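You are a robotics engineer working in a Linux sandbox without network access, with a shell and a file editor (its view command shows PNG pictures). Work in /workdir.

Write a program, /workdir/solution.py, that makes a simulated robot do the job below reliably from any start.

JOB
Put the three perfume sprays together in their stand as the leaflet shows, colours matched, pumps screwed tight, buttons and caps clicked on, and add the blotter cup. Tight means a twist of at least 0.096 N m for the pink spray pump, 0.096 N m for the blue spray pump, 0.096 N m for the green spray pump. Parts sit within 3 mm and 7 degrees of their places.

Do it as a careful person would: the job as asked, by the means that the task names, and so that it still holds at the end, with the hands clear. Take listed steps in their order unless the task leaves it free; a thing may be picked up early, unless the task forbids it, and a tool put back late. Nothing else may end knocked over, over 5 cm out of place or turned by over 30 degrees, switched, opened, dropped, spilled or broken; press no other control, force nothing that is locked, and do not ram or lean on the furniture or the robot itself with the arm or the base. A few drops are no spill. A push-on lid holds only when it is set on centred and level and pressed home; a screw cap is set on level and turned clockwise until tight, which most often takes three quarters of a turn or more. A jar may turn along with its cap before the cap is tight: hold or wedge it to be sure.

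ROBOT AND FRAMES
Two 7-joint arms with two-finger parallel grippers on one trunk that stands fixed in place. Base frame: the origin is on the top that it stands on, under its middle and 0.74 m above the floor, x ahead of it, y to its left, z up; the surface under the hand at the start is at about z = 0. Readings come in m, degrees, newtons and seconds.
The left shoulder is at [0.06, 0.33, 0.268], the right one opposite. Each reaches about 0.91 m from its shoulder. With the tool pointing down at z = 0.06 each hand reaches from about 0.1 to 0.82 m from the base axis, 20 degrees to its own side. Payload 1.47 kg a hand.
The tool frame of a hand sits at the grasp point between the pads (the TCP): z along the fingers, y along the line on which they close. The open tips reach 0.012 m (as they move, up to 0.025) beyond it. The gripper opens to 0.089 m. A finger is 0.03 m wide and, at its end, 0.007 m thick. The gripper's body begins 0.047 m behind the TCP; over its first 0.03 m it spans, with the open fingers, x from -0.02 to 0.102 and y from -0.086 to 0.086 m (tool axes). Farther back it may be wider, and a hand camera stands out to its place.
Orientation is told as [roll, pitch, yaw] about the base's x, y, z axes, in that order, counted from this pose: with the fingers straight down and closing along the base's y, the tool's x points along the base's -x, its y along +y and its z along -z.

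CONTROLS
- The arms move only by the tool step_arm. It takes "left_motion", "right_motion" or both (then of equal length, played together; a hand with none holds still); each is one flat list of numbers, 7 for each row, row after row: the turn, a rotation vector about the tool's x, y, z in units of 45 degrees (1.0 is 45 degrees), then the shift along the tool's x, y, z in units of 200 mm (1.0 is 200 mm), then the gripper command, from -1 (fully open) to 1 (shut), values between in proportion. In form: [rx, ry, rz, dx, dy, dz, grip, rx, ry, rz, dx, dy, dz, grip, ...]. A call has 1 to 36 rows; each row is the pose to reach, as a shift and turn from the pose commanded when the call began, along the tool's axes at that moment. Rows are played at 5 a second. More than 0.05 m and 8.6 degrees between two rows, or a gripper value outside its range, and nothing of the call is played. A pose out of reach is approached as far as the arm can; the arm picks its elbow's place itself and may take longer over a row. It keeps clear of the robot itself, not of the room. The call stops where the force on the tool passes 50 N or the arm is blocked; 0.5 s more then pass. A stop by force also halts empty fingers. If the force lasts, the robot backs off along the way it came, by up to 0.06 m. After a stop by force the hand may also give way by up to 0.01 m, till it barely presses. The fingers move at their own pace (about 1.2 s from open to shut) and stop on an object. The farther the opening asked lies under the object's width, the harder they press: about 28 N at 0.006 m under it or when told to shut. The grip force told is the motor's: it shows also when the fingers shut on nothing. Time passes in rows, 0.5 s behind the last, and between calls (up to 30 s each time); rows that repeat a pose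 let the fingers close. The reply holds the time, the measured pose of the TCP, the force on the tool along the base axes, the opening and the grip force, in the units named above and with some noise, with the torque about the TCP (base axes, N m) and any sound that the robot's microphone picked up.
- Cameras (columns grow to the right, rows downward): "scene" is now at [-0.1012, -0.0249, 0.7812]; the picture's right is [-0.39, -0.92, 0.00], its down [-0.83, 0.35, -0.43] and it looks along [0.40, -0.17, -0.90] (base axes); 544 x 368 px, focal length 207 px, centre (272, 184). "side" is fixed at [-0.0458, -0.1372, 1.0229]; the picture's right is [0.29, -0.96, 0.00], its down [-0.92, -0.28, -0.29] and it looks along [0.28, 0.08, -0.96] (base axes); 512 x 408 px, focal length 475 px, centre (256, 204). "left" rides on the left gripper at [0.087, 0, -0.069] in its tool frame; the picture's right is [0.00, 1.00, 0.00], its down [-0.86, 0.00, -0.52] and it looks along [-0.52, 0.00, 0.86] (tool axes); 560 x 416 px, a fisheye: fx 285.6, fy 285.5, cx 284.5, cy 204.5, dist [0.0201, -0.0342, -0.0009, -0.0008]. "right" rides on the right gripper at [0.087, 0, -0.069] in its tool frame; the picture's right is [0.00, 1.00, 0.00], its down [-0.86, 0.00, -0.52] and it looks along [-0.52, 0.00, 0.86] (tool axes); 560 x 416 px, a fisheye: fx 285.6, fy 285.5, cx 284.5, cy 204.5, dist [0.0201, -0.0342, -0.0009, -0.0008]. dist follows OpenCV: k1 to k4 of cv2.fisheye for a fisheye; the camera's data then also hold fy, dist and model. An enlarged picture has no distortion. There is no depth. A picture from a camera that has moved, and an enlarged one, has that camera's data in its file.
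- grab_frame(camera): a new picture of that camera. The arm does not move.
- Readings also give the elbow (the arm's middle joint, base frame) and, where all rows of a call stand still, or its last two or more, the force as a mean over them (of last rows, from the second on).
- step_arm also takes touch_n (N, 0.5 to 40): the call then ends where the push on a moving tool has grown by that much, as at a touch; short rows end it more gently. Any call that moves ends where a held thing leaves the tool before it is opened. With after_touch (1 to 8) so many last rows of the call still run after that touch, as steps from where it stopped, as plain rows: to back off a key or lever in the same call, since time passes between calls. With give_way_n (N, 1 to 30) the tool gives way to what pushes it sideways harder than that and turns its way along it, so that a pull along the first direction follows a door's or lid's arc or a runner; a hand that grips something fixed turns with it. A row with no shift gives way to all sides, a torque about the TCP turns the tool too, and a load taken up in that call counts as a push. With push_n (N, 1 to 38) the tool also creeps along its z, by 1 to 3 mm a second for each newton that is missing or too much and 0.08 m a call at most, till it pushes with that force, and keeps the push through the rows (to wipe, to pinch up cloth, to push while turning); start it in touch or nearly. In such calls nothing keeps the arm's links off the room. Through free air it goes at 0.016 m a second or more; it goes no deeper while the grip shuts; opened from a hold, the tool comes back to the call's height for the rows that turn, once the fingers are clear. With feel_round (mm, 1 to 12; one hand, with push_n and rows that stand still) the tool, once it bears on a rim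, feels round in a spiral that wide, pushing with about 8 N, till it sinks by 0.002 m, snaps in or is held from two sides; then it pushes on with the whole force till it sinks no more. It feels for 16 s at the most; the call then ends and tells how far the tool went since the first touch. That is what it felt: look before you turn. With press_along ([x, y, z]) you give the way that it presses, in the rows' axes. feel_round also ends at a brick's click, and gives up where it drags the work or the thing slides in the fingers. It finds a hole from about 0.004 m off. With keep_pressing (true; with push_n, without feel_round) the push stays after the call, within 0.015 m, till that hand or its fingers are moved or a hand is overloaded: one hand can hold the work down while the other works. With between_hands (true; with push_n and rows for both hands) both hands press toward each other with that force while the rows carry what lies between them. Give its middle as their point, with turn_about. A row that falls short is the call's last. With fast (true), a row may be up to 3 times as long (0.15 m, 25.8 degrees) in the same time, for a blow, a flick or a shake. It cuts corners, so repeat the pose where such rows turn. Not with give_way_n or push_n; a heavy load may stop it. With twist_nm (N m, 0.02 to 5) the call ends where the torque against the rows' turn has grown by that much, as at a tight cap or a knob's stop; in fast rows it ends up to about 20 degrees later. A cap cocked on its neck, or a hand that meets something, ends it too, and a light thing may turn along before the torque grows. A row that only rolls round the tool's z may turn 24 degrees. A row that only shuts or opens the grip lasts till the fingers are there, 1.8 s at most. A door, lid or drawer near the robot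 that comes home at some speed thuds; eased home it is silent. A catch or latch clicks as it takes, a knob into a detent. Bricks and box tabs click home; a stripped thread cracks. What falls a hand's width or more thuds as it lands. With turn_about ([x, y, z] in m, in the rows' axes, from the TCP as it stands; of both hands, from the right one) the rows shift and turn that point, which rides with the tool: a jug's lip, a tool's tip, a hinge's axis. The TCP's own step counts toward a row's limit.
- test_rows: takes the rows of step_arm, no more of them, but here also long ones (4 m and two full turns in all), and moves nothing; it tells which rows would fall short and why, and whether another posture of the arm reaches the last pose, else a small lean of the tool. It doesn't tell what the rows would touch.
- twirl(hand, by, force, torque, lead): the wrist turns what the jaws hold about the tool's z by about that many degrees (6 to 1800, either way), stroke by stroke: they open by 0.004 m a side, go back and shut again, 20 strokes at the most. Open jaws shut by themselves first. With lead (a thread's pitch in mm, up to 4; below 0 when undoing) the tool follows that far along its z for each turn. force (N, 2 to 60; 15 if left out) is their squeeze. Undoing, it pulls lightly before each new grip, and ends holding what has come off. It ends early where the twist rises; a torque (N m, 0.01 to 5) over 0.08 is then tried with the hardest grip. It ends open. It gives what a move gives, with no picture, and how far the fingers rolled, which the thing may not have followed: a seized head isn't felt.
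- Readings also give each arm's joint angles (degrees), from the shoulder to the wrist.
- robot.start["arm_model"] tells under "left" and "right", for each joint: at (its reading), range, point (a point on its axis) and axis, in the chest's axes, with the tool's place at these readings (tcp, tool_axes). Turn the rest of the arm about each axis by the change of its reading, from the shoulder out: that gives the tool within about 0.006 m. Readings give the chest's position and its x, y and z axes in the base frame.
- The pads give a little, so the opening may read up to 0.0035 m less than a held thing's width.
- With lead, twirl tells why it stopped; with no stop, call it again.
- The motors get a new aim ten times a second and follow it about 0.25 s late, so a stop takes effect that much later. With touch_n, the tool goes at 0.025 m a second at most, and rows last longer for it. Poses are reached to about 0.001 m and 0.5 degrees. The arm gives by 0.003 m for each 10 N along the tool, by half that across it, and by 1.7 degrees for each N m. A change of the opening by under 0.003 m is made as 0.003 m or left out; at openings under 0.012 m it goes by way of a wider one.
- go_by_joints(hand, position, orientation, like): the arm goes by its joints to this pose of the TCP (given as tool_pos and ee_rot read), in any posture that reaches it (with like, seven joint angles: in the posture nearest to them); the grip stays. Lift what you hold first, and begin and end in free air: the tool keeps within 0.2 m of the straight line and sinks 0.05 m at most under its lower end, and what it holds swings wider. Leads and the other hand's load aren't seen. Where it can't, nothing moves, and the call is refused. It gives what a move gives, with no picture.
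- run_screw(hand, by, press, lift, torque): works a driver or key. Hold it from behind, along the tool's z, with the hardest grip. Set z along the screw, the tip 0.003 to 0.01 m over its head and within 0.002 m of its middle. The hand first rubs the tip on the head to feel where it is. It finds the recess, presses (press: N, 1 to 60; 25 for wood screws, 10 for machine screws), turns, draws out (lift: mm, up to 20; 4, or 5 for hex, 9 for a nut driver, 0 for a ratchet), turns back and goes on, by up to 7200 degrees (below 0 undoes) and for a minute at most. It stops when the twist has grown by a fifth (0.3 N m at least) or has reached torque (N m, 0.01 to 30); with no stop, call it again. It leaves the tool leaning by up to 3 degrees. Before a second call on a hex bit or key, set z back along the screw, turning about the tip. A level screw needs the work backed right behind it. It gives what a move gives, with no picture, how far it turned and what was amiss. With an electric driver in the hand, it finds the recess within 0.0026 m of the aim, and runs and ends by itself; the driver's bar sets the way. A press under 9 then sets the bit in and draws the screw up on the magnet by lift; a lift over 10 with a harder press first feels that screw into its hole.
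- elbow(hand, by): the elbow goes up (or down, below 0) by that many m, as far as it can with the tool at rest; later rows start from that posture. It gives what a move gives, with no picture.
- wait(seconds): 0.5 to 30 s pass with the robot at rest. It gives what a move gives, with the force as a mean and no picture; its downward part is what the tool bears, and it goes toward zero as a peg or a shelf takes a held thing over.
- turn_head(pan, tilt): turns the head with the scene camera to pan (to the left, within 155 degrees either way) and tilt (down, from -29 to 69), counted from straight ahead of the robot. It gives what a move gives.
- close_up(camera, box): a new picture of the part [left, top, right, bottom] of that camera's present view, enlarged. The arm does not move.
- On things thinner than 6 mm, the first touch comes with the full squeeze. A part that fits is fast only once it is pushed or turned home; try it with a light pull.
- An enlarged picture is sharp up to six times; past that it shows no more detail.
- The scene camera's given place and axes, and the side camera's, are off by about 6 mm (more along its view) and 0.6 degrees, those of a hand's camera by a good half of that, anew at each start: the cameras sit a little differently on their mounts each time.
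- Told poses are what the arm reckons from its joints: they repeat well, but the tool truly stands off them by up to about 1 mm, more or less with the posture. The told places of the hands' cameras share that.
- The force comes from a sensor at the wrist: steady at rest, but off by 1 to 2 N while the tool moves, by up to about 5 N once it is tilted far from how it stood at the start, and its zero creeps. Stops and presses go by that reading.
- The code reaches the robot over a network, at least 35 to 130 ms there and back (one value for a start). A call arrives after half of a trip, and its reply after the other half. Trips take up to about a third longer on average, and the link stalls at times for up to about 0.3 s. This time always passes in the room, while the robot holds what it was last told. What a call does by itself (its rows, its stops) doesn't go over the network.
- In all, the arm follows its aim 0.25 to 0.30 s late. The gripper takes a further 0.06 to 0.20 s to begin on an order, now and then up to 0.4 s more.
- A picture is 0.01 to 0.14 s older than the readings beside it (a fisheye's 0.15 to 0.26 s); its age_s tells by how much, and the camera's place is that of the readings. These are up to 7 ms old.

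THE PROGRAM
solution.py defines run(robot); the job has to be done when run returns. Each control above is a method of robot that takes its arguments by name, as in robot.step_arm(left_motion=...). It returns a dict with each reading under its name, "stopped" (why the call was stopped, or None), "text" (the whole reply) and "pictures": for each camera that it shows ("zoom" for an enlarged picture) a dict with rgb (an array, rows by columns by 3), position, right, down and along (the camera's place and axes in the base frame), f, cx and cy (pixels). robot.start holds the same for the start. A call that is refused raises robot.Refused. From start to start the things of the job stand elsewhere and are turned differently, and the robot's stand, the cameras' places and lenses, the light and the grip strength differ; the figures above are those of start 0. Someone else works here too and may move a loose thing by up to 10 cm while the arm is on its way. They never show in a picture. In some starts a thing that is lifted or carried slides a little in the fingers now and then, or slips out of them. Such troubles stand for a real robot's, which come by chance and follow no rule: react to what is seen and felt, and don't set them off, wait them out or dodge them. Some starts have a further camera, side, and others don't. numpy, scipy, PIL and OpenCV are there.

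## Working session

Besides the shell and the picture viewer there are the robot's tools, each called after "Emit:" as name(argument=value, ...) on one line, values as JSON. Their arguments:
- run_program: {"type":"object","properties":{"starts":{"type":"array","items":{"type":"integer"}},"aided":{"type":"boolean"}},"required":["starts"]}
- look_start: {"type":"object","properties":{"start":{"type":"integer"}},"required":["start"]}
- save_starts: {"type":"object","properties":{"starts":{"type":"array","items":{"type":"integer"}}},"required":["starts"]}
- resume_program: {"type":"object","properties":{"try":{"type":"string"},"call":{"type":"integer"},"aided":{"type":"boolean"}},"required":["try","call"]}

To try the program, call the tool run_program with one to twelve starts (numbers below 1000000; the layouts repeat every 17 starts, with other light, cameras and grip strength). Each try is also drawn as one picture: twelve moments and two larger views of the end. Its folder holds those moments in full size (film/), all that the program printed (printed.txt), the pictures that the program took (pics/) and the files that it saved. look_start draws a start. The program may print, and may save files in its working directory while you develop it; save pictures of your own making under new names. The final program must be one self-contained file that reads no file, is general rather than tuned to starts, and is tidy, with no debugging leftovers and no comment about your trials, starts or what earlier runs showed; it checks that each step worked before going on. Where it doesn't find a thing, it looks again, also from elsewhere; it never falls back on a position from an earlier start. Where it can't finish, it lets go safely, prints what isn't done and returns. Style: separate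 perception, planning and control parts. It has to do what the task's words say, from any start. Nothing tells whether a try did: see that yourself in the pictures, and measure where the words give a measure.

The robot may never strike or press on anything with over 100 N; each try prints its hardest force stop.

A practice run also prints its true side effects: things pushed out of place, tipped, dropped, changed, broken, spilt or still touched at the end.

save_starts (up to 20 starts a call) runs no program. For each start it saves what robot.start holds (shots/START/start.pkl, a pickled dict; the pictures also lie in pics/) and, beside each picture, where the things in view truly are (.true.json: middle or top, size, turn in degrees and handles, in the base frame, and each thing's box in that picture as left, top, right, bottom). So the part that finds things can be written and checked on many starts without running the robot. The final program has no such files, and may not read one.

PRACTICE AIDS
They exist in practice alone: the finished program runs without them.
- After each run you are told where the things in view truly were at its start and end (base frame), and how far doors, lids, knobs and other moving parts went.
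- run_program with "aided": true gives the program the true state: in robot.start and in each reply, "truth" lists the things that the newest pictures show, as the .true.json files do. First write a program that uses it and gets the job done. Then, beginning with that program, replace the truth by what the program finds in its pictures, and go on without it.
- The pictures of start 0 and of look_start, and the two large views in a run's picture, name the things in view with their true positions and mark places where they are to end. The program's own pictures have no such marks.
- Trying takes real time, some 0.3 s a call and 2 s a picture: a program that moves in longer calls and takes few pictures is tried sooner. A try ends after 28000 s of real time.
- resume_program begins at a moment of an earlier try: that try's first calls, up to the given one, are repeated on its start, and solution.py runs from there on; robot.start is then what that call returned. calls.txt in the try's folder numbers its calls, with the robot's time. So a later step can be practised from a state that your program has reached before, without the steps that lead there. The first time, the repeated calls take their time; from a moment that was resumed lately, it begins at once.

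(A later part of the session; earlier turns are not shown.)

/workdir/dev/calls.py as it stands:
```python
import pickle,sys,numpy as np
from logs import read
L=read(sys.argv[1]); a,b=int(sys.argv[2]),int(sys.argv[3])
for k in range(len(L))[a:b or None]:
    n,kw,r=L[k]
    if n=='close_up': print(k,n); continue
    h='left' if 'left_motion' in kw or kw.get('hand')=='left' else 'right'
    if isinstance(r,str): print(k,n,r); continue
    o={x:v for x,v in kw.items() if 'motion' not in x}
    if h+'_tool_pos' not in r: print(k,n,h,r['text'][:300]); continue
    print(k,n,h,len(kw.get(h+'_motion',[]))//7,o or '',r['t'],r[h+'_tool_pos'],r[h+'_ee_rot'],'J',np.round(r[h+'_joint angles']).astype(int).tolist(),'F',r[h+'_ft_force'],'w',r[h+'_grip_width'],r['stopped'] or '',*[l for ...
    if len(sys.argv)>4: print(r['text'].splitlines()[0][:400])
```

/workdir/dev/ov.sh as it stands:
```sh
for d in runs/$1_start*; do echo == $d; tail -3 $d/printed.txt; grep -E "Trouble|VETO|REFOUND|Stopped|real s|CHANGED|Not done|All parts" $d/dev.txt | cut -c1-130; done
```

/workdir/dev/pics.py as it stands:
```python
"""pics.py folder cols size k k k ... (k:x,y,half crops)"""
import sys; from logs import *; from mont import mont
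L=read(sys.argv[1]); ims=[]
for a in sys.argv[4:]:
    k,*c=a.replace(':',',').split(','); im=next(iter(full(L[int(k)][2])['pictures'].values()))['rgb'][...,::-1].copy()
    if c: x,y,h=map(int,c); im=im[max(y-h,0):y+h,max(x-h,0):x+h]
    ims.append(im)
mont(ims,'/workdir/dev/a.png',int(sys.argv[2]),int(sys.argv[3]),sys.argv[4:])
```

```bash
cd /workdir && export PYTHONPATH=dev:$PYTHONPATH OMP_NUM_THREADS=1 && sh dev/ov.sh 060
```

```text
== runs/060_start310
[404]   VETO [True, False] row 24: the arm is stretched; short by 0.048 m and 7.0 degrees; anothe
[847] All parts are fitted.
[847] real s 2650 cpu 176 MB 307 {'step_arm': 1367, 'test_rows': 186, 'close_up': 289, 'go_by_joints': 55, 'twirl': 481}
== runs/060_start315
[785] Trouble: the part slipped out of the right hand.
[823] REFOUND blue cap [0.4   0.186 0.012] [0.69 0.72 0.  ] ([0.399, 0.186, 0.012], 89)
[937] All parts are fitted.
[937] real s 2955 cpu 246 MB 308 {'step_arm': 1557, 'test_rows': 225, 'go_by_joints': 80, 'close_up': 309, 'twirl': 416}
== runs/060_start316
[271]   hold w36.0 CHANGED [-0.0,0.0,-1.9] 0.0 truth-belief [1.3,0.7,0.7] tilt 1 vs 0
[385] Trouble: the part slipped out of the left hand.
[439] REFOUND pink pump [ 0.471 -0.289  0.012] [-0.95  0.31 -0.  ] ([0.471, -0.289, 0.012], 90)
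[466] Trouble: the stand is 8 mm and 0 degrees off where it was.
[640] Trouble: the part slipped out of the right hand.
[687] REFOUND blue pump [0.37  0.087 0.018] [ 0.16 -0.88 -0.45] ([0.371, 0.087, 0.018], 117)
[971] Trouble: the pink cap is 9 mm and 0 degrees off where it was.
[1047] Trouble: the green cap is not seen where it was.
[1098] REFOUND green cap [ 0.197 -0.002  0.014] [-0.  0.  1.] ([0.197, -0.002, 0.014], 0)
[1167] All parts are fitted.
[1167] real s 3309 cpu 237 MB 312 {'step_arm': 1837, 'test_rows': 238, 'close_up': 339, 'go_by_joints': 122, 'twirl': 425}
== runs/060_start317
[334]   VETO [False, True] row 33: the arm would meet the other arm; short by 0.005 m and 0.0 deg
[339]   VETO [False, True] row 33: the arm would meet the other arm; short by 0.011 m and 0.0 deg
[341]   VETO [False, True] row 33: the arm would meet the other arm; short by 0.016 m and 0.0 deg
[417]   VETO [False, True] row 33: the arm would meet the other arm; short by 0.026 m and 0.0 deg
[423]   VETO [False, True] row 33: the arm would meet the other arm; short by 0.027 m and 0.0 deg
[425]   VETO [False, True] row 33: the arm would meet the other arm; short by 0.027 m and 0.0 deg
[807] All parts are fitted.
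[807] real s 2454 cpu 173 MB 307 {'step_arm': 1262, 'test_rows': 189, 'close_up': 262, 'go_by_joints': 48, 'twirl': 490}
== runs/060_start318
[359] Trouble: the part slipped out of the left hand.
[412] REFOUND pink pump [ 0.235 -0.291  0.012] [-0.62  0.78 -0.  ] ([0.235, -0.292, 0.012], 90)
[447]   VETO [False, True] row 33: the arm would meet the other arm; short by 0.022 m and 0.0 deg
[452]   VETO [False, True] row 33: the arm would meet the other arm; short by 0.027 m and 0.0 deg
[594]   VETO [False, True] row 33: the arm would meet the other arm; short by 0.007 m and 0.0 deg
[599]   VETO [False, True] row 33: the arm would meet the other arm; short by 0.007 m and 0.0 deg
[601]   VETO [False, True] row 33: the arm would meet the other arm; short by 0.005 m and 0.0 deg
[931] All parts are fitted.
[931] real s 2888 cpu 275 MB 322 {'step_arm': 1472, 'test_rows': 240, 'close_up': 310, 'go_by_joints': 66, 'twirl': 403}
== runs/060_start319
[677] Trouble: the green button is not seen where it was.
[722] REFOUND green button [0.195 0.069 0.006] [-0. -0.  1.] ([0.194, 0.069, 0.007], 0)
[895] All parts are fitted.
[895] real s 2621 cpu 184 MB 307 {'step_arm': 1366, 'test_rows': 173, 'close_up': 291, 'go_by_joints': 63, 'twirl': 464}
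== runs/060_start320
[398]   VETO [False, True] row 27: the arm would meet the other arm; short by 0.033 m and 0.0 deg
[404]   VETO [False, True] row 33: the arm would meet the other arm; short by 0.032 m and 0.0 deg
[436] Trouble: the right arm fell short of a pose.
[485]   VETO [True, False] row 24: the arm is stretched; short by 0.06 m and 12.0 degrees; anothe
[805] All parts are fitted.
[805] real s 2332 cpu 147 MB 318 {'step_arm': 1242, 'test_rows': 147, 'close_up': 268, 'go_by_joints': 28, 'twirl': 479}
== runs/060_start321
[491]   hold w24.1 CHANGED [0.0,-0.0,-2.7] 0.0 truth-belief [-0.1,-0.6,2.9] tilt 2 vs 0
[778] All parts are fitted.
[778] real s 2442 cpu 155 MB 334 {'step_arm': 1205, 'test_rows': 157, 'go_by_joints': 34, 'close_up': 307, 'twirl': 485}
== runs/060_start322
[650] Trouble: the posture that the right arm took leaves it too little room.
[653]   VETO [False, True] row 33: the arm would meet the other arm; short by 0.004 m and 0.0 deg
[660] Trouble: the blue pump is 6 mm and 0 degrees off where it was.
[751] Trouble: the green pump is not seen where it was.
[814] REFOUND green pump [ 0.193 -0.189  0.012] [ 0.38 -0.93  0.  ] ([0.192, -0.19, 0.012], 90)
[845]   VETO [False, True] row 33: the arm would meet the other arm; short by 0.022 m and 0.0 deg
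[851]   VETO [False, True] row 33: the arm would meet the other arm; short by 0.026 m and 0.0 deg
[853]   VETO [False, True] row 33: the arm would meet the other arm; short by 0.034 m and 0.0 deg
[1208] All parts are fitted.
[1208] real s 3695 cpu 467 MB 409 {'step_arm': 1912, 'test_rows': 326, 'close_up': 398, 'go_by_joints': 123, 'twirl': 410}
```

```bash
cd /workdir && export PYTHONPATH=dev:$PYTHONPATH OMP_NUM_THREADS=1; grep -n "^\[4[4-9][0-9]\]\|^\[5[0-3][0-9]\]" runs/060_start316/dev.txt | cut -c1-220; python3 dev/calls.py runs/060_start320 428 442 v | cut -c1-420; grep "^\[4[2-4][0-9]\]" runs/060_start320/dev.txt | cut -c1-200
```

```text
54:[451]   meas pink pump a0.99/210 [-0.1,-0.3,0.1]
55:[453]   meas pink pump a0.98/195 [-0.1,-0.3,0.1]
56:[455]   meas pink pump a0.98/187 [-0.1,-0.2,0.1]
57:[457]   hold w23.7  truth-belief [0.1,-0.4,-0.1] tilt 90 vs 90
58:[459]   hold w23.7  truth-belief [0.8,-0.4,-0.0] tilt 90 vs 90
59:[464]   meas stand a0.96/33 [1.6,1.4,0.0]
60:[466] Trouble: the stand is 8 mm and 0 degrees off where it was.
61:[473]   hold w23.7  truth-belief [0.7,-0.2,-0.1] tilt 90 vs 90
62:[475]   feel True short by [0.4,0.1,1.4] F [ 0.8 -1.2  4.2]
428 test_rows right every row is in reach
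429 test_rows right every row is in reach
430 test_rows right every row is in reach
431 step_arm right 19  604.2 [0.3165, 0.317, 0.0879] [-0.4, 59.9, -120.6] J [92, 49, -25, 113, 6, -36, 19] F [-0.2, 0.1, 0.6] w 0.0384 
t: 604.2
432 step_arm right 4  605.6 [0.3157, 0.3165, 0.0588] [-0.5, 59.9, -120.6] J [91, 53, -24, 111, 7, -38, 19] F [-0.4, 0.1, 0.8] w 0.0384 
t: 605.6
433 close_up
434 step_arm right 11 {'touch_n': 4.0} 608.7 [0.3371, 0.3451, 0.0382] [0.3, 60.2, -119.0] J [87, 60, -22, 100, 4, -36, 20] F [-0.4, 0.1, 0.7] w 0.0384 
t: 608.7
435 close_up
436 step_arm right 7 {'touch_n': 4.0} 611.0 [0.3454, 0.362, 0.0313] [0.2, 60.5, -119.1] J [85, 63, -22, 94, 4, -33, 20] F [-0.4, -0.1, 0.8] w 0.0384 
t: 611.0
437 step_arm right 12  614.0 [0.3158, 0.3156, 0.0982] [-0.5, 60.0, -120.2] J [91, 46, -23, 114, 6, -35, 17] F [-0.3, -0.1, 0.9] w 0.0384 
t: 614.0
438 test_rows right every row is in reach
439 test_rows right every row is in reach
440 test_rows right every row is in reach
441 step_arm right 14  621.3 [0.3296, 0.3398, 0.0989] [-0.1, 30.1, -120.1] J [69, 41, -1, 92, -12, 17, 19] F [-0.4, -0.4, 0.5] w 0.0384 
t: 621.3
[423]   hold w23.6  truth-belief [-0.1,0.2,0.1] tilt 90 vs 90
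[425]   feel False short by [0.2,-0.4,0.8] F [-1.   0.1  2. ]
[427] PLAN blue pump right 4.1 fam0/-30 w24 u-6 v3 to[0.325 0.036 0.07 ] | c1.6 tilt60 cam60 o38 e1 l1 | c1.1 tilt30 cam30 o38 e1 l1 t 597.2
[433]   meas blue pump a0.94/182 [0.2,0.1,1.1]
[435]   meas blue pump a0.94/185 [0.2,0.0,1.1]
[436] Trouble: the right arm fell short of a pose.
[437] PLAN blue pump right 7.0 fam0/-60 w24 u0 v3 to[0.325 0.036 0.074] | c0.6 tilt30 cam60 o38 e1 l1 | c5.1 tilt60 cam105 o38 e1 l1 t 614.0
[443]   meas blue pump a0.97/211 [0.3,-0.0,1.1]
[445]   meas blue pump a0.96/197 [0.1,0.1,1.1]
[447]   meas blue pump a0.91/190 [-0.0,0.1,1.1]
[449]   hold w24.0  truth-belief [-0.0,-0.3,-1.3] tilt 87 vs 90
```

```bash
cd /workdir && cat dev/spy.py; cat dev/ovl.py; cat dev/logs.py
```

```text
# ---- dev spying (truth comparisons in aided runs) ----
_Arm_feel,_Arm_push=Arm.feel,Arm.push
_N={'marble perfume stand':'stand','pump holder':'holder','blotter cup':'cup'}
def _truth():
    for n,k,r in _L.log[::-1][:3]:
        if isinstance(r,dict) and r.get('truth'): return {_N.get(t['name'],t['name'].replace(' spray','').replace(' perfume','')):t for t in r['truth']}
    return {}
def _mm(v): return str((np.asarray(v)*1000).round(1).tolist()).replace(' ','')
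def _lev(arm):
    y=unit(arm.pose[:3,1]*(1,1,0)); return np.column_stack([np.cross(y,-Z),y,Z])
def _wrap(cls,name,after=None,before=None):
    f=getattr(cls,name)
    def g(s,*a,**k):
        if before: before(s,*a,**k)
        r=f(s,*a,**k)
        if after: after(r,s,*a,**k)
        return r
    setattr(cls,name,g)
def _desc(h): return f"c{h.cost:.1f} tilt{angle_between(h.tool[:3,2],-Z):.0f} cam{heading(h.tool[:3,0]):.0f} o{h.opening*1000:.0f} e{len(h.empty)} l{len(h.loaded)}"
def _tr(r,s,p):
    if not r: return
    g=r.grip; c=transform(inverse(g.pose),p.solids[0].centre)
    print('PLAN',p.name,r.hand,f"{r.cost:.1f} fam{g.family[0]}/{g.family[1]*15-165} w{g.width*1000:.0f} u{c[0]*1000:.0f} v{(fingertip(g.width)-c[2])*1000:.0f} to{r.goal.pose[:3,3].round(3)} |",_desc(r.pick),'|',_desc(r.place),'t',_L.log[-1][2].get('t'))
_wrap(Planner,'transfer',_tr)
_ft=fit_thing
def fit_thing(*a,**k):
    global _F
    r=_ft(*a,**k); _F=(globals().get('_F',[])+[r])[-3:]; return r
def _me(r,s,arm,thing,views,**k):
    t=_truth().get(thing.name)
    print('  meas',thing.name,f'a{_F[-2].agreement:.2f}/{_F[-2].samples}',t and _mm((r.centre-t['centre'])@_lev(arm)))
_wrap(Handler,'measure',_me)
def _ch0(s,arm,*a,**k):
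    global _B0
    _B0=s.crew.held[arm.hand]
def _ch(r,s,arm,*a,**k):
    h=s.crew.held[arm.hand]; t=_truth().get(h.name); L=_lev(arm); b=h.at(arm.pose@h.pose); o=h.at(arm.pose@_B0.pose)
    ch=gap_between(b.pose,o.pose)
    print('  hold',f'w{arm.opening*1000:.1f}',f'CHANGED {_mm((b.centre-o.centre)@L)} {ch[1]:.1f}' if ch[0]>1e-5 else '',t and f"truth-belief {_mm((t['centre']-b.centre)@L)} tilt {t.get('tilt',0)} vs {angle_between(b.axis,Z):.0f}")
_wrap(Handler,'check_hold',_ch,_ch0)
def _st(r,arm,tool):
    job=_J[0]; T=_truth(); h=job.crew.held.get(arm.hand)
    if not h: return
    t=T.get(h.name); sup=T.get(support_of(h))
    if t and sup and h.at(tool@h.pose).axis[2]>.9 and job.world['stand'].distance(tool[:3,3]*(1,1,0))<.01:
        c=np.array(sup['centre'])
        if sup is T.get('stand'):
            x=turn(Z,sup['yaw'])[:,0]; c=c+x*np.sign(x@job.world['stand'].pose[:3,0])*job.world.pockets.get(h.colour,CUP_POCKET)
        print('  AIM error',_mm(((t['centre']+tool[:3,3]-arm.pose[:3,3]-c)@_lev(arm))[:2]))
_wrap(Arm,'settle',None,lambda arm,tool:_st(None,arm,tool))
_J=[]
_wrap(Job,'__init__',lambda r,s,robot:_J.insert(0,s))
def _fe(r,s,pose,n,stride=None):
    if r or stride: print('  feel',r,'short by',_mm((s.pose[:3,3]-pose[:3,3])@_lev(s)),'F',(s.force@_lev(s)).round(1))
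_wrap(Arm,'feel',_fe)
_wrap(Arm,'push',lambda r,s,n,fl,*a: print('  push',n,round(r,1),'over floor',_mm(s.pose[2,3]-fl),*[x[7:] for x in s.link.sounds]))
_wrap(Arm,'twirl',lambda r,s,*a: print('  twirl',r,_L.log[-1][2]['text'].splitlines()[0][:150]))
def _in(r,s,arm,p):
    t=_truth().get(p.name); print('  insp',p.name,' '.join(f'{f.agreement:.2f}' for f in _F),_mm(seat_offset(s.world,r)-Z*SEATS[p.kind].home),t and f"err {_mm(r.centre-t['centre'])}")
_wrap(Handler,'inspect',_in)
_wrap(Crew,"first_out_of_reach",lambda r,s,arm,h: r and print("  VETO",[x is r for x in h],_L.log[-1][2]["text"].split("(")[-1][:70]))
_wrap(Planner,'visit',lambda r,s,p: r and print('VISIT',p.name,r.hand,_desc(r.hold)))
_wrap(Crew,'unwind',None,lambda s,arm: print('  UNWIND',arm.hand,_L.log[-1][2]['text'].splitlines()[0][:120]))
def _fa(r,s,m):
    t=[t for n,k,x in _L.log[-60:] if isinstance(x,dict) for t in x.get('truth') or [] if t['name'].replace(' spray','').replace(' perfume','').replace('blotter ','')==m.name]
    print('REFOUND',m.name,r.centre.round(3),r.axis.round(2),t and (t[-1]['centre'],t[-1].get('tilt')))
_wrap(Job,'find_again',_fa)
"""ovl.py run:call:thing ... -> fitted outline over the picture"""
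import sys
from logs import *; from mont import mont
def draw(m,v,pic,thing,others,crop=True):
    im=pic[...,::-1].copy(); S=2; im=cv2.resize(im,None,fx=S,fy=S,interpolation=cv2.INTER_CUBIC); P=[]
    for paint,p,n in m.visible_outline(v,thing,others):
        gap,cl,_,sc=m.edge_gaps(v,paint,p,n,0.0015); px=v.project(p)
        for a,g,c,nn in zip(px,gap/sc,cl,n):
            cv2.circle(im,tuple(((a+.5)*S).astype(int)),2,(0,0,255),-1)
            if c>.2: cv2.circle(im,tuple(((a+g*nn+.5)*S).astype(int)),2,(0,255,0),-1)
    q=v.project(m.transform(thing.pose,thing.vertices))*S; c=(q.min(0)+q.max(0))/2; h=int(np.ptp(q,axis=0).max()*.6); x,y=c.astype(int)
    return im[max(y-h,0):y+h,max(x-h,0):x+h] if crop else im
if __name__=='__main__':
  ims=[];Rs={};lab=[]
  for a in sys.argv[1:]:
    d,k,name=a.split(':'); k=int(k); R=Rs.setdefault(d,None) or Run(d); Rs[d]=R; m=R.m; W=R.world(k); v=R.view(k); o=W.others(name)
    f=m.fit_part(W[name],[v],o,0.005,6); lab.append(f'{a[4:]} {f.agreement:.2f}/{f.samples}')
    ims.append(draw(m,v,full(R.log[k][2])['pictures']['zoom']['rgb'],W[name].at(f.pose),o))
  mont(ims,'/workdir/dev/a.png',4,420,lab)
"""read(folder) -> list of (name, kw, reply) ; states(folder) -> {call: state} ; Run(folder).view(k), .world(k), .truth(k)"""
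import pickle,gzip,cv2,numpy as np,sys,glob
sys.path.insert(0,'/workdir/dev')
def _all(f):
    out=[]
    try:
        while True: out.append(pickle.load(f))
    except EOFError: return out
def path(folder): return folder if '/' in folder else glob.glob('/workdir/runs/'+folder+'*')[0]
def read(folder): return _all(open(path(folder)+'/calls.pkl','rb'))
def states(folder): return dict(_all(gzip.open(path(folder)+'/states.pkl.gz','rb')))
def full(r):
    if not isinstance(r,dict) or not r.get('pictures'): return r
    return {**r,'pictures':{k:{**p,'rgb':cv2.imdecode(np.frombuffer(p['rgb'],np.uint8),1)[...,::-1].copy()} for k,p in r['pictures'].items()}}
class Run:
    def __init__(s,folder,first=None):
        from replay import load
        s.m=load(); s.log=read(folder); s.states=states(folder); s.start=full((read(first) if first else s.log)[0][2])
        s.chains={k:s.m.Chain(s.start,k) for k in s.m.HANDS}
    def state(s,k): return s.states[max([j for j in s.states if j<=k] or [min(s.states)])]
    def world(s,k):
        m,t=s.m,s.state(k); w=m.World([c.shoulder for c in s.chains.values()])
        w.things={n:m.Thing(*v) for n,v in t['things'].items()}; w.last_seen={n:m.Thing(*v) for n,v in t['last'].items()}
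        w.pockets,w.back,w.clutter=t['pockets'],t['back'],m.Clutter(t['heights'].astype(float)); return w
    def readings(s,k): return next(x[2] for x in s.log[k::-1] if isinstance(x[2],dict) and 'left_grip_width' in x[2])
    def view(s,k):
        m=s.m; n,kw,rep=s.log[k]; hand=kw['camera']; pic=full(rep)['pictures']['zoom']; mount,told,tone=s.state(k)['arms'][hand][:3]
        return m.View(pic,hand,m.camera_pose(pic)@m.inverse(m.frame(m.nearest_axes(told[:3,:3]),told[:3,3])),mount,s.readings(k)[hand+'_grip_width'],tone)
    def looks(s,a,b): return [k for k in range(a,min(b,len(s.log))) if s.log[k][0]=='close_up']
    def truth(s,k):
        from data import short
        return {short(t['name']):t for t in s.log[k][2].get('truth') or []}
```

```bash
cd /workdir && export PYTHONPATH=dev:$PYTHONPATH OMP_NUM_THREADS=1 && cat src/35_fit.py && python3 dev/calls.py runs/060_start316 460 467 | cut -c1-200 && python3 dev/pics.py runs/060_start316 2 560 464 466
```

```text
# ----------------------------------------------------------------------------
# Perception: fitting models to pictures
# ----------------------------------------------------------------------------

def hidden(view, points, thing, skip=None, paint=None, margin=0.0012):
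    """Which points the thing covers in this view, or backs with the same paint."""
    eye, local = transform(inverse(thing.pose), view.eye), transform(inverse(thing.pose), points)
    lengths = np.linalg.norm(local - eye, axis=1)
    rays = (local - eye) / lengths[:, None]
    covered = np.zeros(len(points), bool)
    for solid in thing.solids:
        nearest = rays @ (solid.centre - eye)
        close = np.linalg.norm(eye + nearest[:, None] * rays - solid.centre, axis=1) < solid.radius + margin
        if solid is skip or not close.any():
            continue
        steps = nearest[close, None] + np.linspace(-1, 1, int(np.clip(solid.radius / 0.0012, 8, 48))) * solid.radius
        if paint is None or solid.paint != paint:
            steps = np.minimum(steps, lengths[close, None] - margin)
        steps = np.maximum(steps, 0.03)
        covered[close] |= solid.distance(eye + steps[..., None] * rays[close, None]).min(axis=1) < margin
    return covered


def visible_outline(view, thing, others):
    """For each painted solid: its paint, and the outline points and normals that the view can show."""
    blockers = [other for other in others + view.blockers if other.name != thing.name]
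    for solid in thing.solids:
        if solid.paint is None:
            continue
        points, normals = outline_samples(view, thing.pose, solid, 160 if solid.radius > 0.05 else 70)
        points = transform(thing.pose, points)
        margin = 0.0006 + 2 * np.linalg.norm(view.eye - thing.centre) / view.f
        keep = view.shows(points, 5) & ~hidden(view, points, thing, solid, solid.paint, margin)
        for other in blockers:
            if keep.any():
                keep[keep] = ~hidden(view, points[keep], other, None, solid.paint, margin)
        if keep.any():
            yield solid.paint, points[keep], normals[keep]


def edge_gaps(view, paint, points, normals, reach):
    """How far (m) the seen edge lies outside each point, how clear it is, and the way that it is measured."""
    depth = view.depth(points)
    scale = depth / view.f
    pixels = view.project(points)
    offsets, clarity = view.find_edges(pixels, normals, paint, np.clip(reach / np.median(scale), 2.5, 70))
    across = np.column_stack([normals, -((pixels - view.middle) * normals).sum(axis=1) / view.f])
    return offsets * scale, clarity, across @ view.camera[:3, :3].T, scale


def contrast(view, paint, points, normals, shifts, width):
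    """For each shift of an outline: how much more of the paint lies inside it than outside, summed."""
    pixels = view.project(points + shifts[:, None])
    across = normals * max(width * view.f / np.median(view.depth(points)), 1.5)
    return (view.score(paint, pixels - across) - view.score(paint, pixels + across)).sum(axis=1)


def slide_to_outline(thing, views, others, reach):
    """The thing shifted over the table, in coarse steps, to where its outline suits the views best."""
    shifts = lattice(reach, 0.003)
    merits = sum(contrast(view, paint, points, normals, shifts, 0.003)
                 for view in views for paint, points, normals in visible_outline(view, thing, others))
    return thing.at(shifted(thing.pose, shifts[np.argmax(merits - np.linalg.norm(shifts, axis=1))]))


def robust_step(slopes, gaps, weights, spreads, leeway, moved=0):
    """The change that best closes the gaps. Gaps far beyond their spreads count for little."""
    step = np.zeros(len(leeway))
    for _ in range(5):
        weighted = slopes.T * weights / (1 + ((gaps - slopes @ step) / spreads) ** 2)
        step = np.linalg.solve(weighted @ slopes + np.diag(leeway ** -2), weighted @ gaps - moved / leeway ** 2)
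    return step


def nudged(pose, step, pivot):
    """The pose turned by step[3:] about the pivot and shifted by step[:3]."""
    return frame(Rotation.from_rotvec(step[3:]).as_matrix(), pivot + step[:3]) @ shifted(pose, -pivot)


class Fit(collections.namedtuple("Fit", "pose agreement samples misfit")):
    def support(self):
        """The agreement, marked down where little of the outline is in view."""
        return self.agreement * ramp(self.samples, 0, 20)


def fit_thing(thing, views, others, shift, spin, reach, axes=np.eye(3)):
    """Move the model till its outline lies on the pictures' edges.

    shift (m) and spin (degrees) tell how far its place may be off, along and about the
    axes. The agreement is the share of the visible outline that has an edge close by;
    the misfit is the outline's mean distance from the edges, counted up to a millimetre.
    """
    leeway = np.concatenate([np.broadcast_to(shift, 3), np.radians(np.broadcast_to(spin, 3))]) + 1e-7
    pose, moved, agreeing = thing.pose, np.zeros(6), []
    for search in [max(reach * 0.55 ** k, 0.0015) for k in range(int(np.log(reach / 0.001) / 0.6) + 3)]:
        pivot = transform(pose, thing.solids[0].centre)
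        slopes, gaps, weights, spreads, agreeing = [], [], [], [], []
        for view in views:
            for paint, points, normals in visible_outline(view, thing.at(pose), others):
                gap, clarity, across, scale = edge_gaps(view, paint, points, normals, search)
                slopes.append(np.hstack([across @ axes, np.cross(points - pivot, across) @ axes]))
                gaps.append(gap)
                weights.append(ramp(clarity, 0.15, 0.5) / (0.0002 + 0.7 * scale) ** 2)
                spreads.append(np.maximum(0.35 * search, 0.7 * scale))
                agreeing.append((clarity > 0.2) * ramp(np.abs(gap) / (0.0003 + (0.8 + 0.002 * view.f) * scale), 1.6, 0.4))
        if not gaps:
            return Fit(pose, 0.0, 0, 0.001)
        step = robust_step(*map(np.concatenate, (slopes, gaps, weights, spreads)), leeway, moved)
        moved += step
        pose = nudged(pose, (step.reshape(2, 3) @ axes.T).ravel(), pivot)
    agreeing = np.concatenate(agreeing)
    return Fit(pose, agreeing.mean(), len(agreeing), np.minimum(np.abs(np.concatenate(gaps)), 0.001).mean())


def fit_slab(slab, views, others, shift):
    return fit_thing(slab, views, others, (shift, shift, 0), (0, 0, np.degrees(shift / 0.1)), 1.2 * shift)


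def fit_part(part, views, others, shift, spin, rise=0.0):
    """Fit a part that rests on something level: it may have slid and, unless it is round from above, turned."""
    turnable = part.kind == "bottle" or abs(part.axis[2]) < 0.9
    return fit_thing(part, views, others, (shift, shift, rise), (0, 0, spin * turnable), 1.2 * shift)


def fit_across(part, view, others, shift, spin=0.0):
    """Fit a part to one view, keeping its distance from the camera."""
    return fit_thing(part, [view], others, (shift, shift, 0), spin, 1.2 * shift, axes_along(part.centre - view.eye))


def fit_in_hand(part, view, others, way, farthest, knocked):
    """The held part's pose: as it was or, if the view shows it plainly, slid along the way. A knock may also have turned it."""
    def slide(pose, direction, reach):
        return fit_thing(part.at(pose), [view], others, (0, 0, reach), 0, reach, axes_along(direction))

    pads, pivot = view.tool[:3, :3], transform(part.pose, part.solids[0].centre)
    still = slide(part.pose, np.cross(pads[:, 1], pivot - view.eye), 0.002)
    if gap_between(still.pose, part.pose)[0] > 0.0009:
        still = fit_thing(part, [view], others, 0, 0, 0.001)
    if still.agreement > 0.85:
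        return part.pose
    way = unit(way - pads[:, 1] * (way @ pads[:, 1]))
    starts = [shifted(part.pose, far * way) for far in sorted(np.arange(-0.005, farthest + 0.001, 0.005), key=abs)]
    slid = max((slide(start, way, 0.003) for start in starts), key=Fit.support)
    options = [(still.support() + 0.15, part.pose), (slid.support(), slid.pose)]
    for angle in (0, 15, -15) if knocked else ():
        guess = part.at(nudged(slid.pose, np.append(np.zeros(3), np.radians(angle) * pads[:, 1]), pivot))
        turned = fit_thing(guess, [view], others, (0.003, 0, 0.003), (0, 8, 0), 0.005, pads)
        options.append((turned.support() - 0.25, turned.pose))
    return max(options, key=lambda option: option[0])[1]


# Straight pieces of a finger's outline: two ends and the outward side, as (x, out from the pad, z from the tip).
FINGER_EDGES = np.array([
    [(0.016, 0.003, -0.00252), (0.016, 0.006, -0.00252), (0, 0, 1)],
    [(0.016, 0.00689, -0.005), (0.016, 0.00689, -0.015), (0, 1, 0)],
    [(0.00787, 0.0139, -0.016), (0.00787, 0.0139, -0.029), (0, 1, 0)],
    [(0.011, -0.0002, -0.00169), (-0.011, -0.0002, -0.00169), (0, -1, 0)],
    [(-0.01405, -0.0002, -0.005), (-0.01405, -0.0002, -0.033), (0, -1, 0)],
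])


def finger_outline(view):
    """Points on both fingers' outlines, with their normals in the picture."""
    share = np.linspace(0, 1, 8)[:, None, None]
    start, end, outward = FINGER_EDGES.transpose(1, 0, 2)
    line = start + share * (end - start) + (0, view.opening / 2, fingertip(view.opening))
    points, ahead, beside = (transform(view.tool, np.vstack([p.reshape(-1, 3), p.reshape(-1, 3) * (1, -1, 1)]))
                             for p in (line, line + 0.1 * (end - start), line + 0.001 * outward))
    pixels = view.project(points)
    normals = unit((view.project(ahead) - pixels) @ [[0, -1], [1, 0]])
    return points, normals * np.sign(((view.project(beside) - pixels) * normals).sum(axis=1))[:, None]


def fit_mount(views, mount):
    """The camera's true place on the gripper, from pictures of its own fingers, and how well they agree."""
    leeway = np.array([0.005] * 3 + [np.radians(0.4)] * 3)
    shifts, merits = lattice(0.015, 0.0015, 3), 0
    for view in views:
        view.set_mount(mount)
        merits = merits + contrast(view, "black", *finger_outline(view), -shifts @ view.tool[:3, :3].T, 0.0012)
    moved = np.append(shifts[np.argmax(merits)], np.zeros(3))
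    mount = shifted(mount, moved[:3])
    for search in (0.002, 0.002, 0.001, 0.0007, 0.0005):
        slopes, gaps, clear = [], [], []
        for view in views:
            view.set_mount(mount)
            points, normals = finger_outline(view)
            gap, clarity, across, _ = edge_gaps(view, "black", points, normals, search)
            slopes.append(-np.hstack([across @ view.tool[:3, :3], np.cross(points - view.eye, across) @ view.tool[:3, :3]]))
            gaps.append(gap)
            clear.append((clarity > 0.3) & view.shows(points, 5))
        slopes, gaps, clear = map(np.concatenate, (slopes, gaps, clear))
        step = robust_step(slopes, gaps, clear / 0.0001 ** 2, 0.25 * search, leeway, moved)
        moved += step
        mount = nudged(mount, step, mount[:3, 3])
    return mount, np.mean(clear & (np.abs(gaps) < 0.00015))


def refine_mount(views, mount, things, others):
    """The mount, turned about the fingertips so that one hand's views of the things agree best."""
    pivot = 0.012 * Z
    slopes, gaps, weights = [], [], []
    for view, (k, thing) in itertools.product(views, enumerate(things)):
        for paint, points, normals in visible_outline(view, thing, others) if view.shows(thing.centre) else []:
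            gap, clarity, across, scale = edge_gaps(view, paint, points, normals, 0.003)
            slope = np.zeros((len(points), len(things) + 1, 3))
            slope[:, k] = across
            slope[:, -1] = -np.cross(points - transform(view.tool, pivot), across) @ view.tool[:3, :3]
            slopes.append(slope.reshape(len(points), -1))
            gaps.append(gap)
            weights.append(ramp(clarity, 0.15, 0.5) / (0.002 + 2 * scale) ** 2)
    if not gaps:
        return mount
    leeway = np.array([0.003, 0.003, 0.0005] * len(things) + [np.radians(0.4)] * 3)
    step = robust_step(*map(np.concatenate, (slopes, gaps, weights)), 0.001, leeway)
    return nudged(mount, np.append(np.zeros(3), step[-3:]), pivot)
460 test_rows left every row is in reach
461 step_arm left 20  595.8 [0.1925, 0.0506, 0.181] [1.2, -28.7, -161.2] J [-64, 50, 116, 148, -17, 63, 92] F [0.5, -0.6, -1.0] w 0.0237 
462 step_arm left 8  598.0 [0.2358, -0.0602, 0.1802] [-0.4, -59.9, -138.5] J [-43, 61, 89, 139, -2, 43, 90] F [0.4, -0.5, -0.3] w 0.0237 
463 step_arm left 4  599.4 [0.2361, -0.0592, 0.1727] [0.1, -60.2, -139.1] J [-43, 62, 88, 139, -2, 42, 89] F [0.3, -0.3, -0.7] w 0.0237 
464 close_up
465 step_arm left 4  600.9 [0.2367, -0.0593, 0.1326] [0.1, -60.2, -139.1] J [-39, 64, 81, 139, -5, 39, 86] F [1.0, -0.3, 0.0] w 0.0237 
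466 close_up
```

View /workdir/dev/a.png

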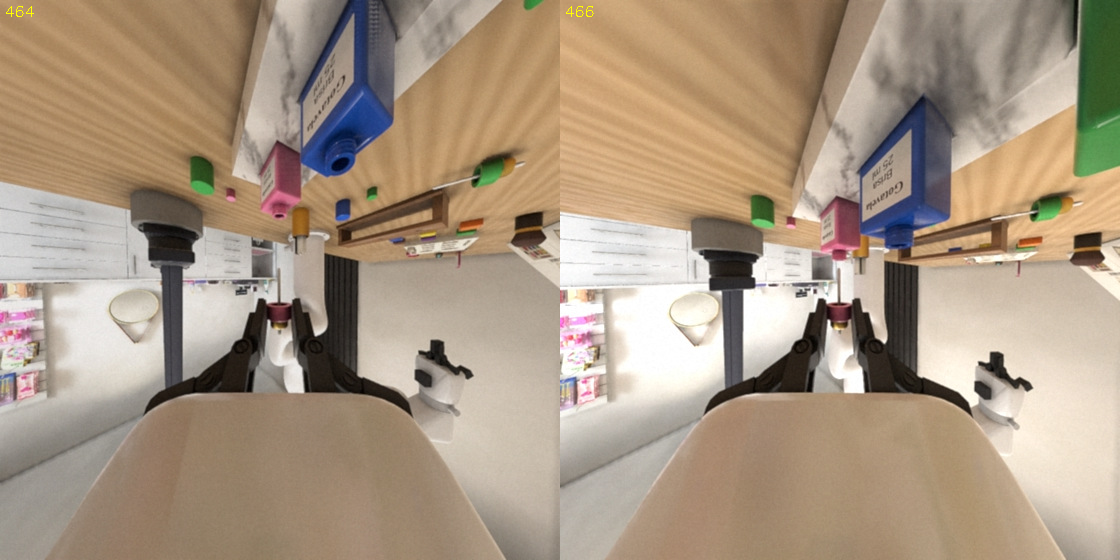

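```bash
cd /workdir && cat src/25_models.py src/45_world.py; grep -c "meas stand" runs/060_start*/dev.txt; grep "^\[4[6-9][0-9]\]\|^\[5[0-9][0-9]\]" runs/060_start316/dev.txt | cut -c1-220
```

```text
# ----------------------------------------------------------------------------
# Models of the kit and of the robot (metres)
# ----------------------------------------------------------------------------

COLOURS = ("pink", "blue", "green")
HANDS = ("left", "right")

WORK_AREA = ((-0.08, -0.75), (0.72, 0.85))
TALLEST = 0.29

STAND_TOP = 0.028
POCKET_FLOOR = 0.012
POCKETS = (-0.093, -0.031, 0.031)
CUP_POCKET = 0.093
BOTTLE_SHOULDER, BOTTLE_TOP = 0.052, 0.061
COLLAR_TOP, CROWN_TOP, STEM_TOP, TUBE_END = 0.0124, 0.0206, 0.0286, -0.0343
COLLAR_HOME = 0.0523
THREAD_PITCH = 0.002
BORES = {"button": 0.0021, "cap": 0.009}
FULL_OPENING = 0.089


def both_ways(half):
    return -half, half


def solids_of(kind, colour=None, seated=False):
    """A thing's solids, its main one first, with z up as it is assembled. seated: as it looks in the stand."""
    sunk = (STAND_TOP - POCKET_FLOOR) * seated
    if kind == "bottle":
        return [Box(both_ways(0.0179), both_ways(0.0119), (sunk, BOTTLE_SHOULDER), colour, 0.0015),
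                Cylinder(0.0069, (BOTTLE_SHOULDER, BOTTLE_TOP), colour, 0.0005)]
    if kind == "pump":
        return [Cylinder(0.0121, (0, COLLAR_TOP), colour, 0.0006),
                Cylinder(0.0084, (COLLAR_TOP, CROWN_TOP), f"gold on {colour}" if seated else "gold", 0.0012),
                Cylinder(0.0019, (CROWN_TOP, STEM_TOP), "white", 0.0008),
                Cylinder(0.0015, (TUBE_END, 0.002), "white", 0.0007)]
    if kind == "button":
        return [Cylinder(0.0065, (0, 0.013), colour, 0.0007)]
    if kind == "cap":
        return [Cylinder(0.012, (0, 0.027), colour, 0.0007)]
    if kind == "cup":
        return [Cylinder(0.0168, (sunk, 0.052), "gold", 0.0005), Cylinder(0.0135, (0.052, 0.083))]
    if kind == "stand":
        x, y = both_ways(0.125), both_ways(0.036)
        return [Box(x, y, (STAND_TOP - 1e-5, STAND_TOP), "white"), Box(x, y, (0, STAND_TOP - 0.002))]
    x, top = both_ways(0.085), both_ways(0.022)
    return [Box(x, top, (0.042, 0.05), "walnut"), Box(x, both_ways(0.03), (0, 0.008), "walnut"),
            Box((0.075, 0.085), top, (0.008, 0.042), "walnut"),
            Box((-0.085, -0.075), top, (0.008, 0.042), "walnut")]


class Thing:
    def __init__(self, kind, colour=None, pose=None, solids=None):
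        self.kind, self.colour = kind, colour
        self.name = f"{colour} {kind}" if colour else kind
        self.solids = solids or solids_of(kind, colour)
        self.pose = pose
        self.vertices = np.vstack([solid.vertices for solid in self.solids])
        self.middle = (self.vertices.min(axis=0) + self.vertices.max(axis=0)) / 2
        self.radius = np.linalg.norm(self.vertices - self.middle, axis=1).max()

    def at(self, pose):
        twin = copy.copy(self)
        twin.pose = pose
        return twin

    def as_seated(self):
        return Thing(self.kind, self.colour, self.pose, solids_of(self.kind, self.colour, seated=True))

    @property
    def centre(self):
        return transform(self.pose, self.middle)

    @property
    def axis(self):
        return self.pose[:3, 2]

    @property
    def bottom(self):
        return transform(self.pose, self.vertices)[:, 2].min()

    def distance(self, points):
        local = transform(inverse(self.pose), points)
        return np.min([solid.distance(local) for solid in self.solids], axis=0)


def kit_parts():
    """The loose parts, in the leaflet's order."""
    return [Thing(kind, colour) for kind in ("bottle", "pump", "button", "cap") for colour in COLOURS] + [Thing("cup")]


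def fingertip(opening):
    """How far the fingers reach past the TCP: they ride on a swinging link."""
    return np.sqrt(0.055 ** 2 - (opening / 2 - 0.009) ** 2) - 0.03004


def finger_solids(opening):
    """Per side: plate with pad, rib, and the links behind them, in the tool frame."""
    face, tip = opening / 2, fingertip(opening)
    pieces = [(0.0155, 0.0, 0.007, 0.040, 0.0005), (0.008, 0.007, 0.014, 0.040, 0.0115),
              (0.016, 0.002, 0.020, 0.060, 0.038), (0.010, 0.015, 0.034, 0.075, 0.047),
              (0.010, 0.015, 0.044, 0.105, 0.062)]
    return [Box(both_ways(x), sorted((side * (face + inner), side * (face + outer))), (tip - back, tip - front))
            for x, inner, outer, back, front in pieces for side in (-1, 1)]


GRIPPER_BODY = [
    Box(both_ways(0.024), both_ways(0.053), (-0.085, -0.047)),
    Box(both_ways(0.033), both_ways(0.052), (-0.120, -0.085)),
    Box(both_ways(0.038), both_ways(0.047), (-0.155, -0.120)),
    Box(both_ways(0.038), (-0.055, 0.038), (-0.190, -0.155)),
    Box((-0.057, -0.030), both_ways(0.019), (-0.127, -0.080)),
    Box((0.073, 0.111), both_ways(0.016), (-0.104, -0.064)),
    Box((0.035, 0.085), both_ways(0.008), (-0.130, -0.088)),
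]


def robot_fixtures(shoulders):
    """The camera mast, each arm's base, and its shoulder's bulge as it stands while the arm is parked."""
    mast = [Cylinder(0.05, (0, 0.045)), Box((-0.09, 0.066), both_ways(0.028), (0.045, 0.093)),
            Box((-0.09, 0.025), both_ways(0.028), (0.093, 0.5))]
    fixtures = [Thing("mast", pose=frame(), solids=mast)]
    for hand, shoulder in zip(HANDS, shoulders):
        pose = frame(origin=shoulder * (1, 1, 0))
        bulge = Box((-0.08, 0.03), sorted((0, -0.125 * np.sign(shoulder[1]))), (0.2, 0.35))
        fixtures += [Thing("base", pose=pose, solids=[Cylinder(0.066, (0, 0.16)), Cylinder(0.08, (0.16, 0.33))]),
                     Thing(f"{hand} shoulder", pose=pose, solids=[bulge])]
    return fixtures


def gripper_at(tool, opening):
    return Thing("gripper", pose=tool, solids=finger_solids(opening) + GRIPPER_BODY)


# ----------------------------------------------------------------------------
# Perception: what is known of the table
# ----------------------------------------------------------------------------

class Clutter:
    """Everything that has no model, as a height map and the distances to it."""

    LEVELS = np.concatenate([np.arange(0, 0.04, 0.004), np.arange(0.04, 0.1, 0.01), np.arange(0.1, 0.45, 0.019)])
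    CHART = Chart(*WORK_AREA, 0.003)

    def __init__(self, heights=None):
        self.heights = np.full(self.CHART.size[::-1], TALLEST) if heights is None else heights
        squares = np.full((len(self.LEVELS), *self.heights.shape), np.inf, np.float32)
        for k, z in enumerate(self.LEVELS):
            cells = cv2.distanceTransform((self.heights < max(z, 0.001)).astype(np.uint8), cv2.DIST_L2, cv2.DIST_MASK_PRECISE)
            beside = np.clip((cells - 0.5) * self.CHART.cell, -0.001, 0.2) ** 2
            for level, above in zip(squares[k:], self.LEVELS[k:] - z):
                np.minimum(level, beside + np.float32(above ** 2), out=level)
        self.distances = np.sqrt(squares, out=squares)

    @classmethod
    def carve(cls, views, known):
        """Whatever no view can see the table through, the known things aside, counts as taken."""
        foreign, labels = 255, []
        for view in views:
            label = np.full(view.rgb.shape[:2], foreign, np.uint8)
            for thing in sorted(known, key=lambda thing: transform(thing.pose, thing.vertices)[:, 2].max()):
                top = transform(thing.pose, thing.vertices)[:, 2].max()
                view.paint_over(label, thing, 2 + int(np.searchsorted(cls.LEVELS, top)),
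                                int(1.5 + 0.003 * view.f / np.linalg.norm(view.eye - thing.centre)))
            labels.append(np.where(view.score("table") > 0.5, 1, label) * view.unblocked())
        heights = np.zeros(cls.CHART.size[::-1])
        standing = np.ones(heights.shape, bool)
        for k, z in list(enumerate(cls.LEVELS))[1:]:
            free, taken, covered = counts = np.zeros((3, *heights.shape), np.int16)
            for view, label in zip(views, labels):
                seen = cls.CHART.warp(view, label, z, cv2.INTER_NEAREST)
                counts += [(seen > 0) & (seen <= k + 1), seen == foreign, (seen > 1) & (seen != foreign)]
            if k == 1:
                standing = (taken > 3 * free + 0.3 * covered) | ~counts.any(axis=0)
                standing = ndimage.binary_opening(standing, np.ones((2, 2)))
            else:
                standing &= taken >= 6 * free
            heights[standing] = min(cls.LEVELS[k + 1], TALLEST)
            if z > TALLEST:
                break
        return cls(ndimage.grey_closing(heights, 3))

    def cleared_round(self, part, views, known):
        """The map, less what newer views show to be free round a part."""
        near = np.linalg.norm((self.CHART.places() - part.centre)[..., :2], axis=-1) < part.radius + 0.04
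        return Clutter(np.where(near, np.minimum(self.heights, self.carve(views, known).heights), self.heights))

    def distance(self, points):
        cells = (points[..., :2] - self.CHART.low) / self.CHART.cell
        levels = np.interp(points[..., 2], self.LEVELS, np.arange(len(self.LEVELS)))
        return ndimage.map_coordinates(self.distances, [levels, cells[..., 1], cells[..., 0]], order=1, mode="nearest")


class World:
    def __init__(self, shoulders):
        self.fixtures = robot_fixtures(shoulders)
        self.things, self.last_seen = {}, {}
        self.pockets = {}
        self.clutter = Clutter()
        self.back = WORK_AREA[1][0]      # x of the table's far edge, where the wall rises

    def __getitem__(self, name):
        return self.things[name]

    def __contains__(self, name):
        return name in self.things

    def put(self, thing):
        self.things[thing.name] = thing
        return thing

    def forget(self, name):
        if name in self.things:
            self.last_seen[name] = self.things.pop(name)

    def others(self, *names):
        return [thing for thing in [*self.things.values(), *self.fixtures] if thing.name not in names]

    def clearance(self, points, ignored=(), reach=0.03):
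        """Each point's distance to the nearest obstacle but the table, exact up to the reach."""
        flat = points.reshape(-1, 3)
        distances, things = np.minimum(self.clutter.distance(flat), self.back - flat[:, 0]), self.others(*ignored)
        centres = np.reshape([thing.centre for thing in things], (-1, 3))
        radii = np.array([thing.radius for thing in things]) + reach
        nearby = 2 * centres @ flat.T - np.einsum("ij,ij->i", flat, flat) > ((centres ** 2).sum(axis=1) - radii ** 2)[:, None]
        for thing, near in zip(things, nearby):
            if near.any():
                distances[near] = np.minimum(distances[near], thing.distance(flat[near]))
        return distances.reshape(points.shape[:-1])
runs/060_start310/dev.txt:26
runs/060_start315/dev.txt:29
runs/060_start316/dev.txt:27
runs/060_start317/dev.txt:26
runs/060_start318/dev.txt:26
runs/060_start319/dev.txt:26
runs/060_start320/dev.txt:23
runs/060_start321/dev.txt:23
runs/060_start322/dev.txt:26
[464]   meas stand a0.96/33 [1.6,1.4,0.0]
[466] Trouble: the stand is 8 mm and 0 degrees off where it was.
[473]   hold w23.7  truth-belief [0.7,-0.2,-0.1] tilt 90 vs 90
[475]   feel True short by [0.4,0.1,1.4] F [ 0.8 -1.2  4.2]
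[540] PLAN pink pump right 6.4 fam0/-60 w24 u0 v3 to[ 0.222 -0.072  0.074] | c0.4 tilt30 cam60 o38 e1 l1 | c4.8 tilt60 cam71 o38 e1 l1 t None
[546]   meas pink pump a1.00/210 [-0.2,0.4,0.1]
[548]   meas pink pump a0.98/198 [-0.3,0.3,0.1]
[550]   meas pink pump a0.98/189 [-0.3,0.2,0.1]
[552]   hold w23.7  truth-belief [0.2,-0.1,-0.6] tilt 90 vs 90
[554]   hold w23.7  truth-belief [-0.0,-0.9,-0.4] tilt 90 vs 90
[559]   meas stand a1.00/38 [-0.1,-0.3,-0.0]
[561]   meas stand a0.93/47 [-0.3,-0.1,-0.0]
[562]   hold w23.7  truth-belief [-0.7,0.1,-0.1] tilt 1 vs 0
[562]   AIM error [-0.9,0.1]
[564]   feel False short by [-0.1,0.4,-0.6] F [-1.9  0.4  4.4]
[567]   insp pink pump 0.14 0.93 0.92 [0.0,0.0,6.5] err [0.3,0.2,-0.1]
[567] VISIT pink pump left c0.4 tilt0 cam-64 o38 e1 l1
[580]   insp pink pump 0.54 0.58 0.62 [0.0,0.0,5.5] err [0.3,0.2,-1.1]
[583]   meas stand a0.99/124 [-0.1,1.0,-0.0]
[585]   meas stand a0.95/115 [-0.1,0.8,-0.0]
[587]   meas stand a0.98/112 [-0.1,0.8,-0.0]
[588]   twirl True t: 857.1
[591]   insp pink pump 1.00 1.00 0.98 [0.0,0.0,0.5] err [-0.7,0.2,-0.1]
[591] PLAN blue pump right 0.5 fam0/-90 w24 u0 v10 to[0.297 0.18  0.012] | c0.3 tilt0 cam129 o38 e1 l1 | c0.2 tilt0 cam120 o38 e1 l1 t None
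```

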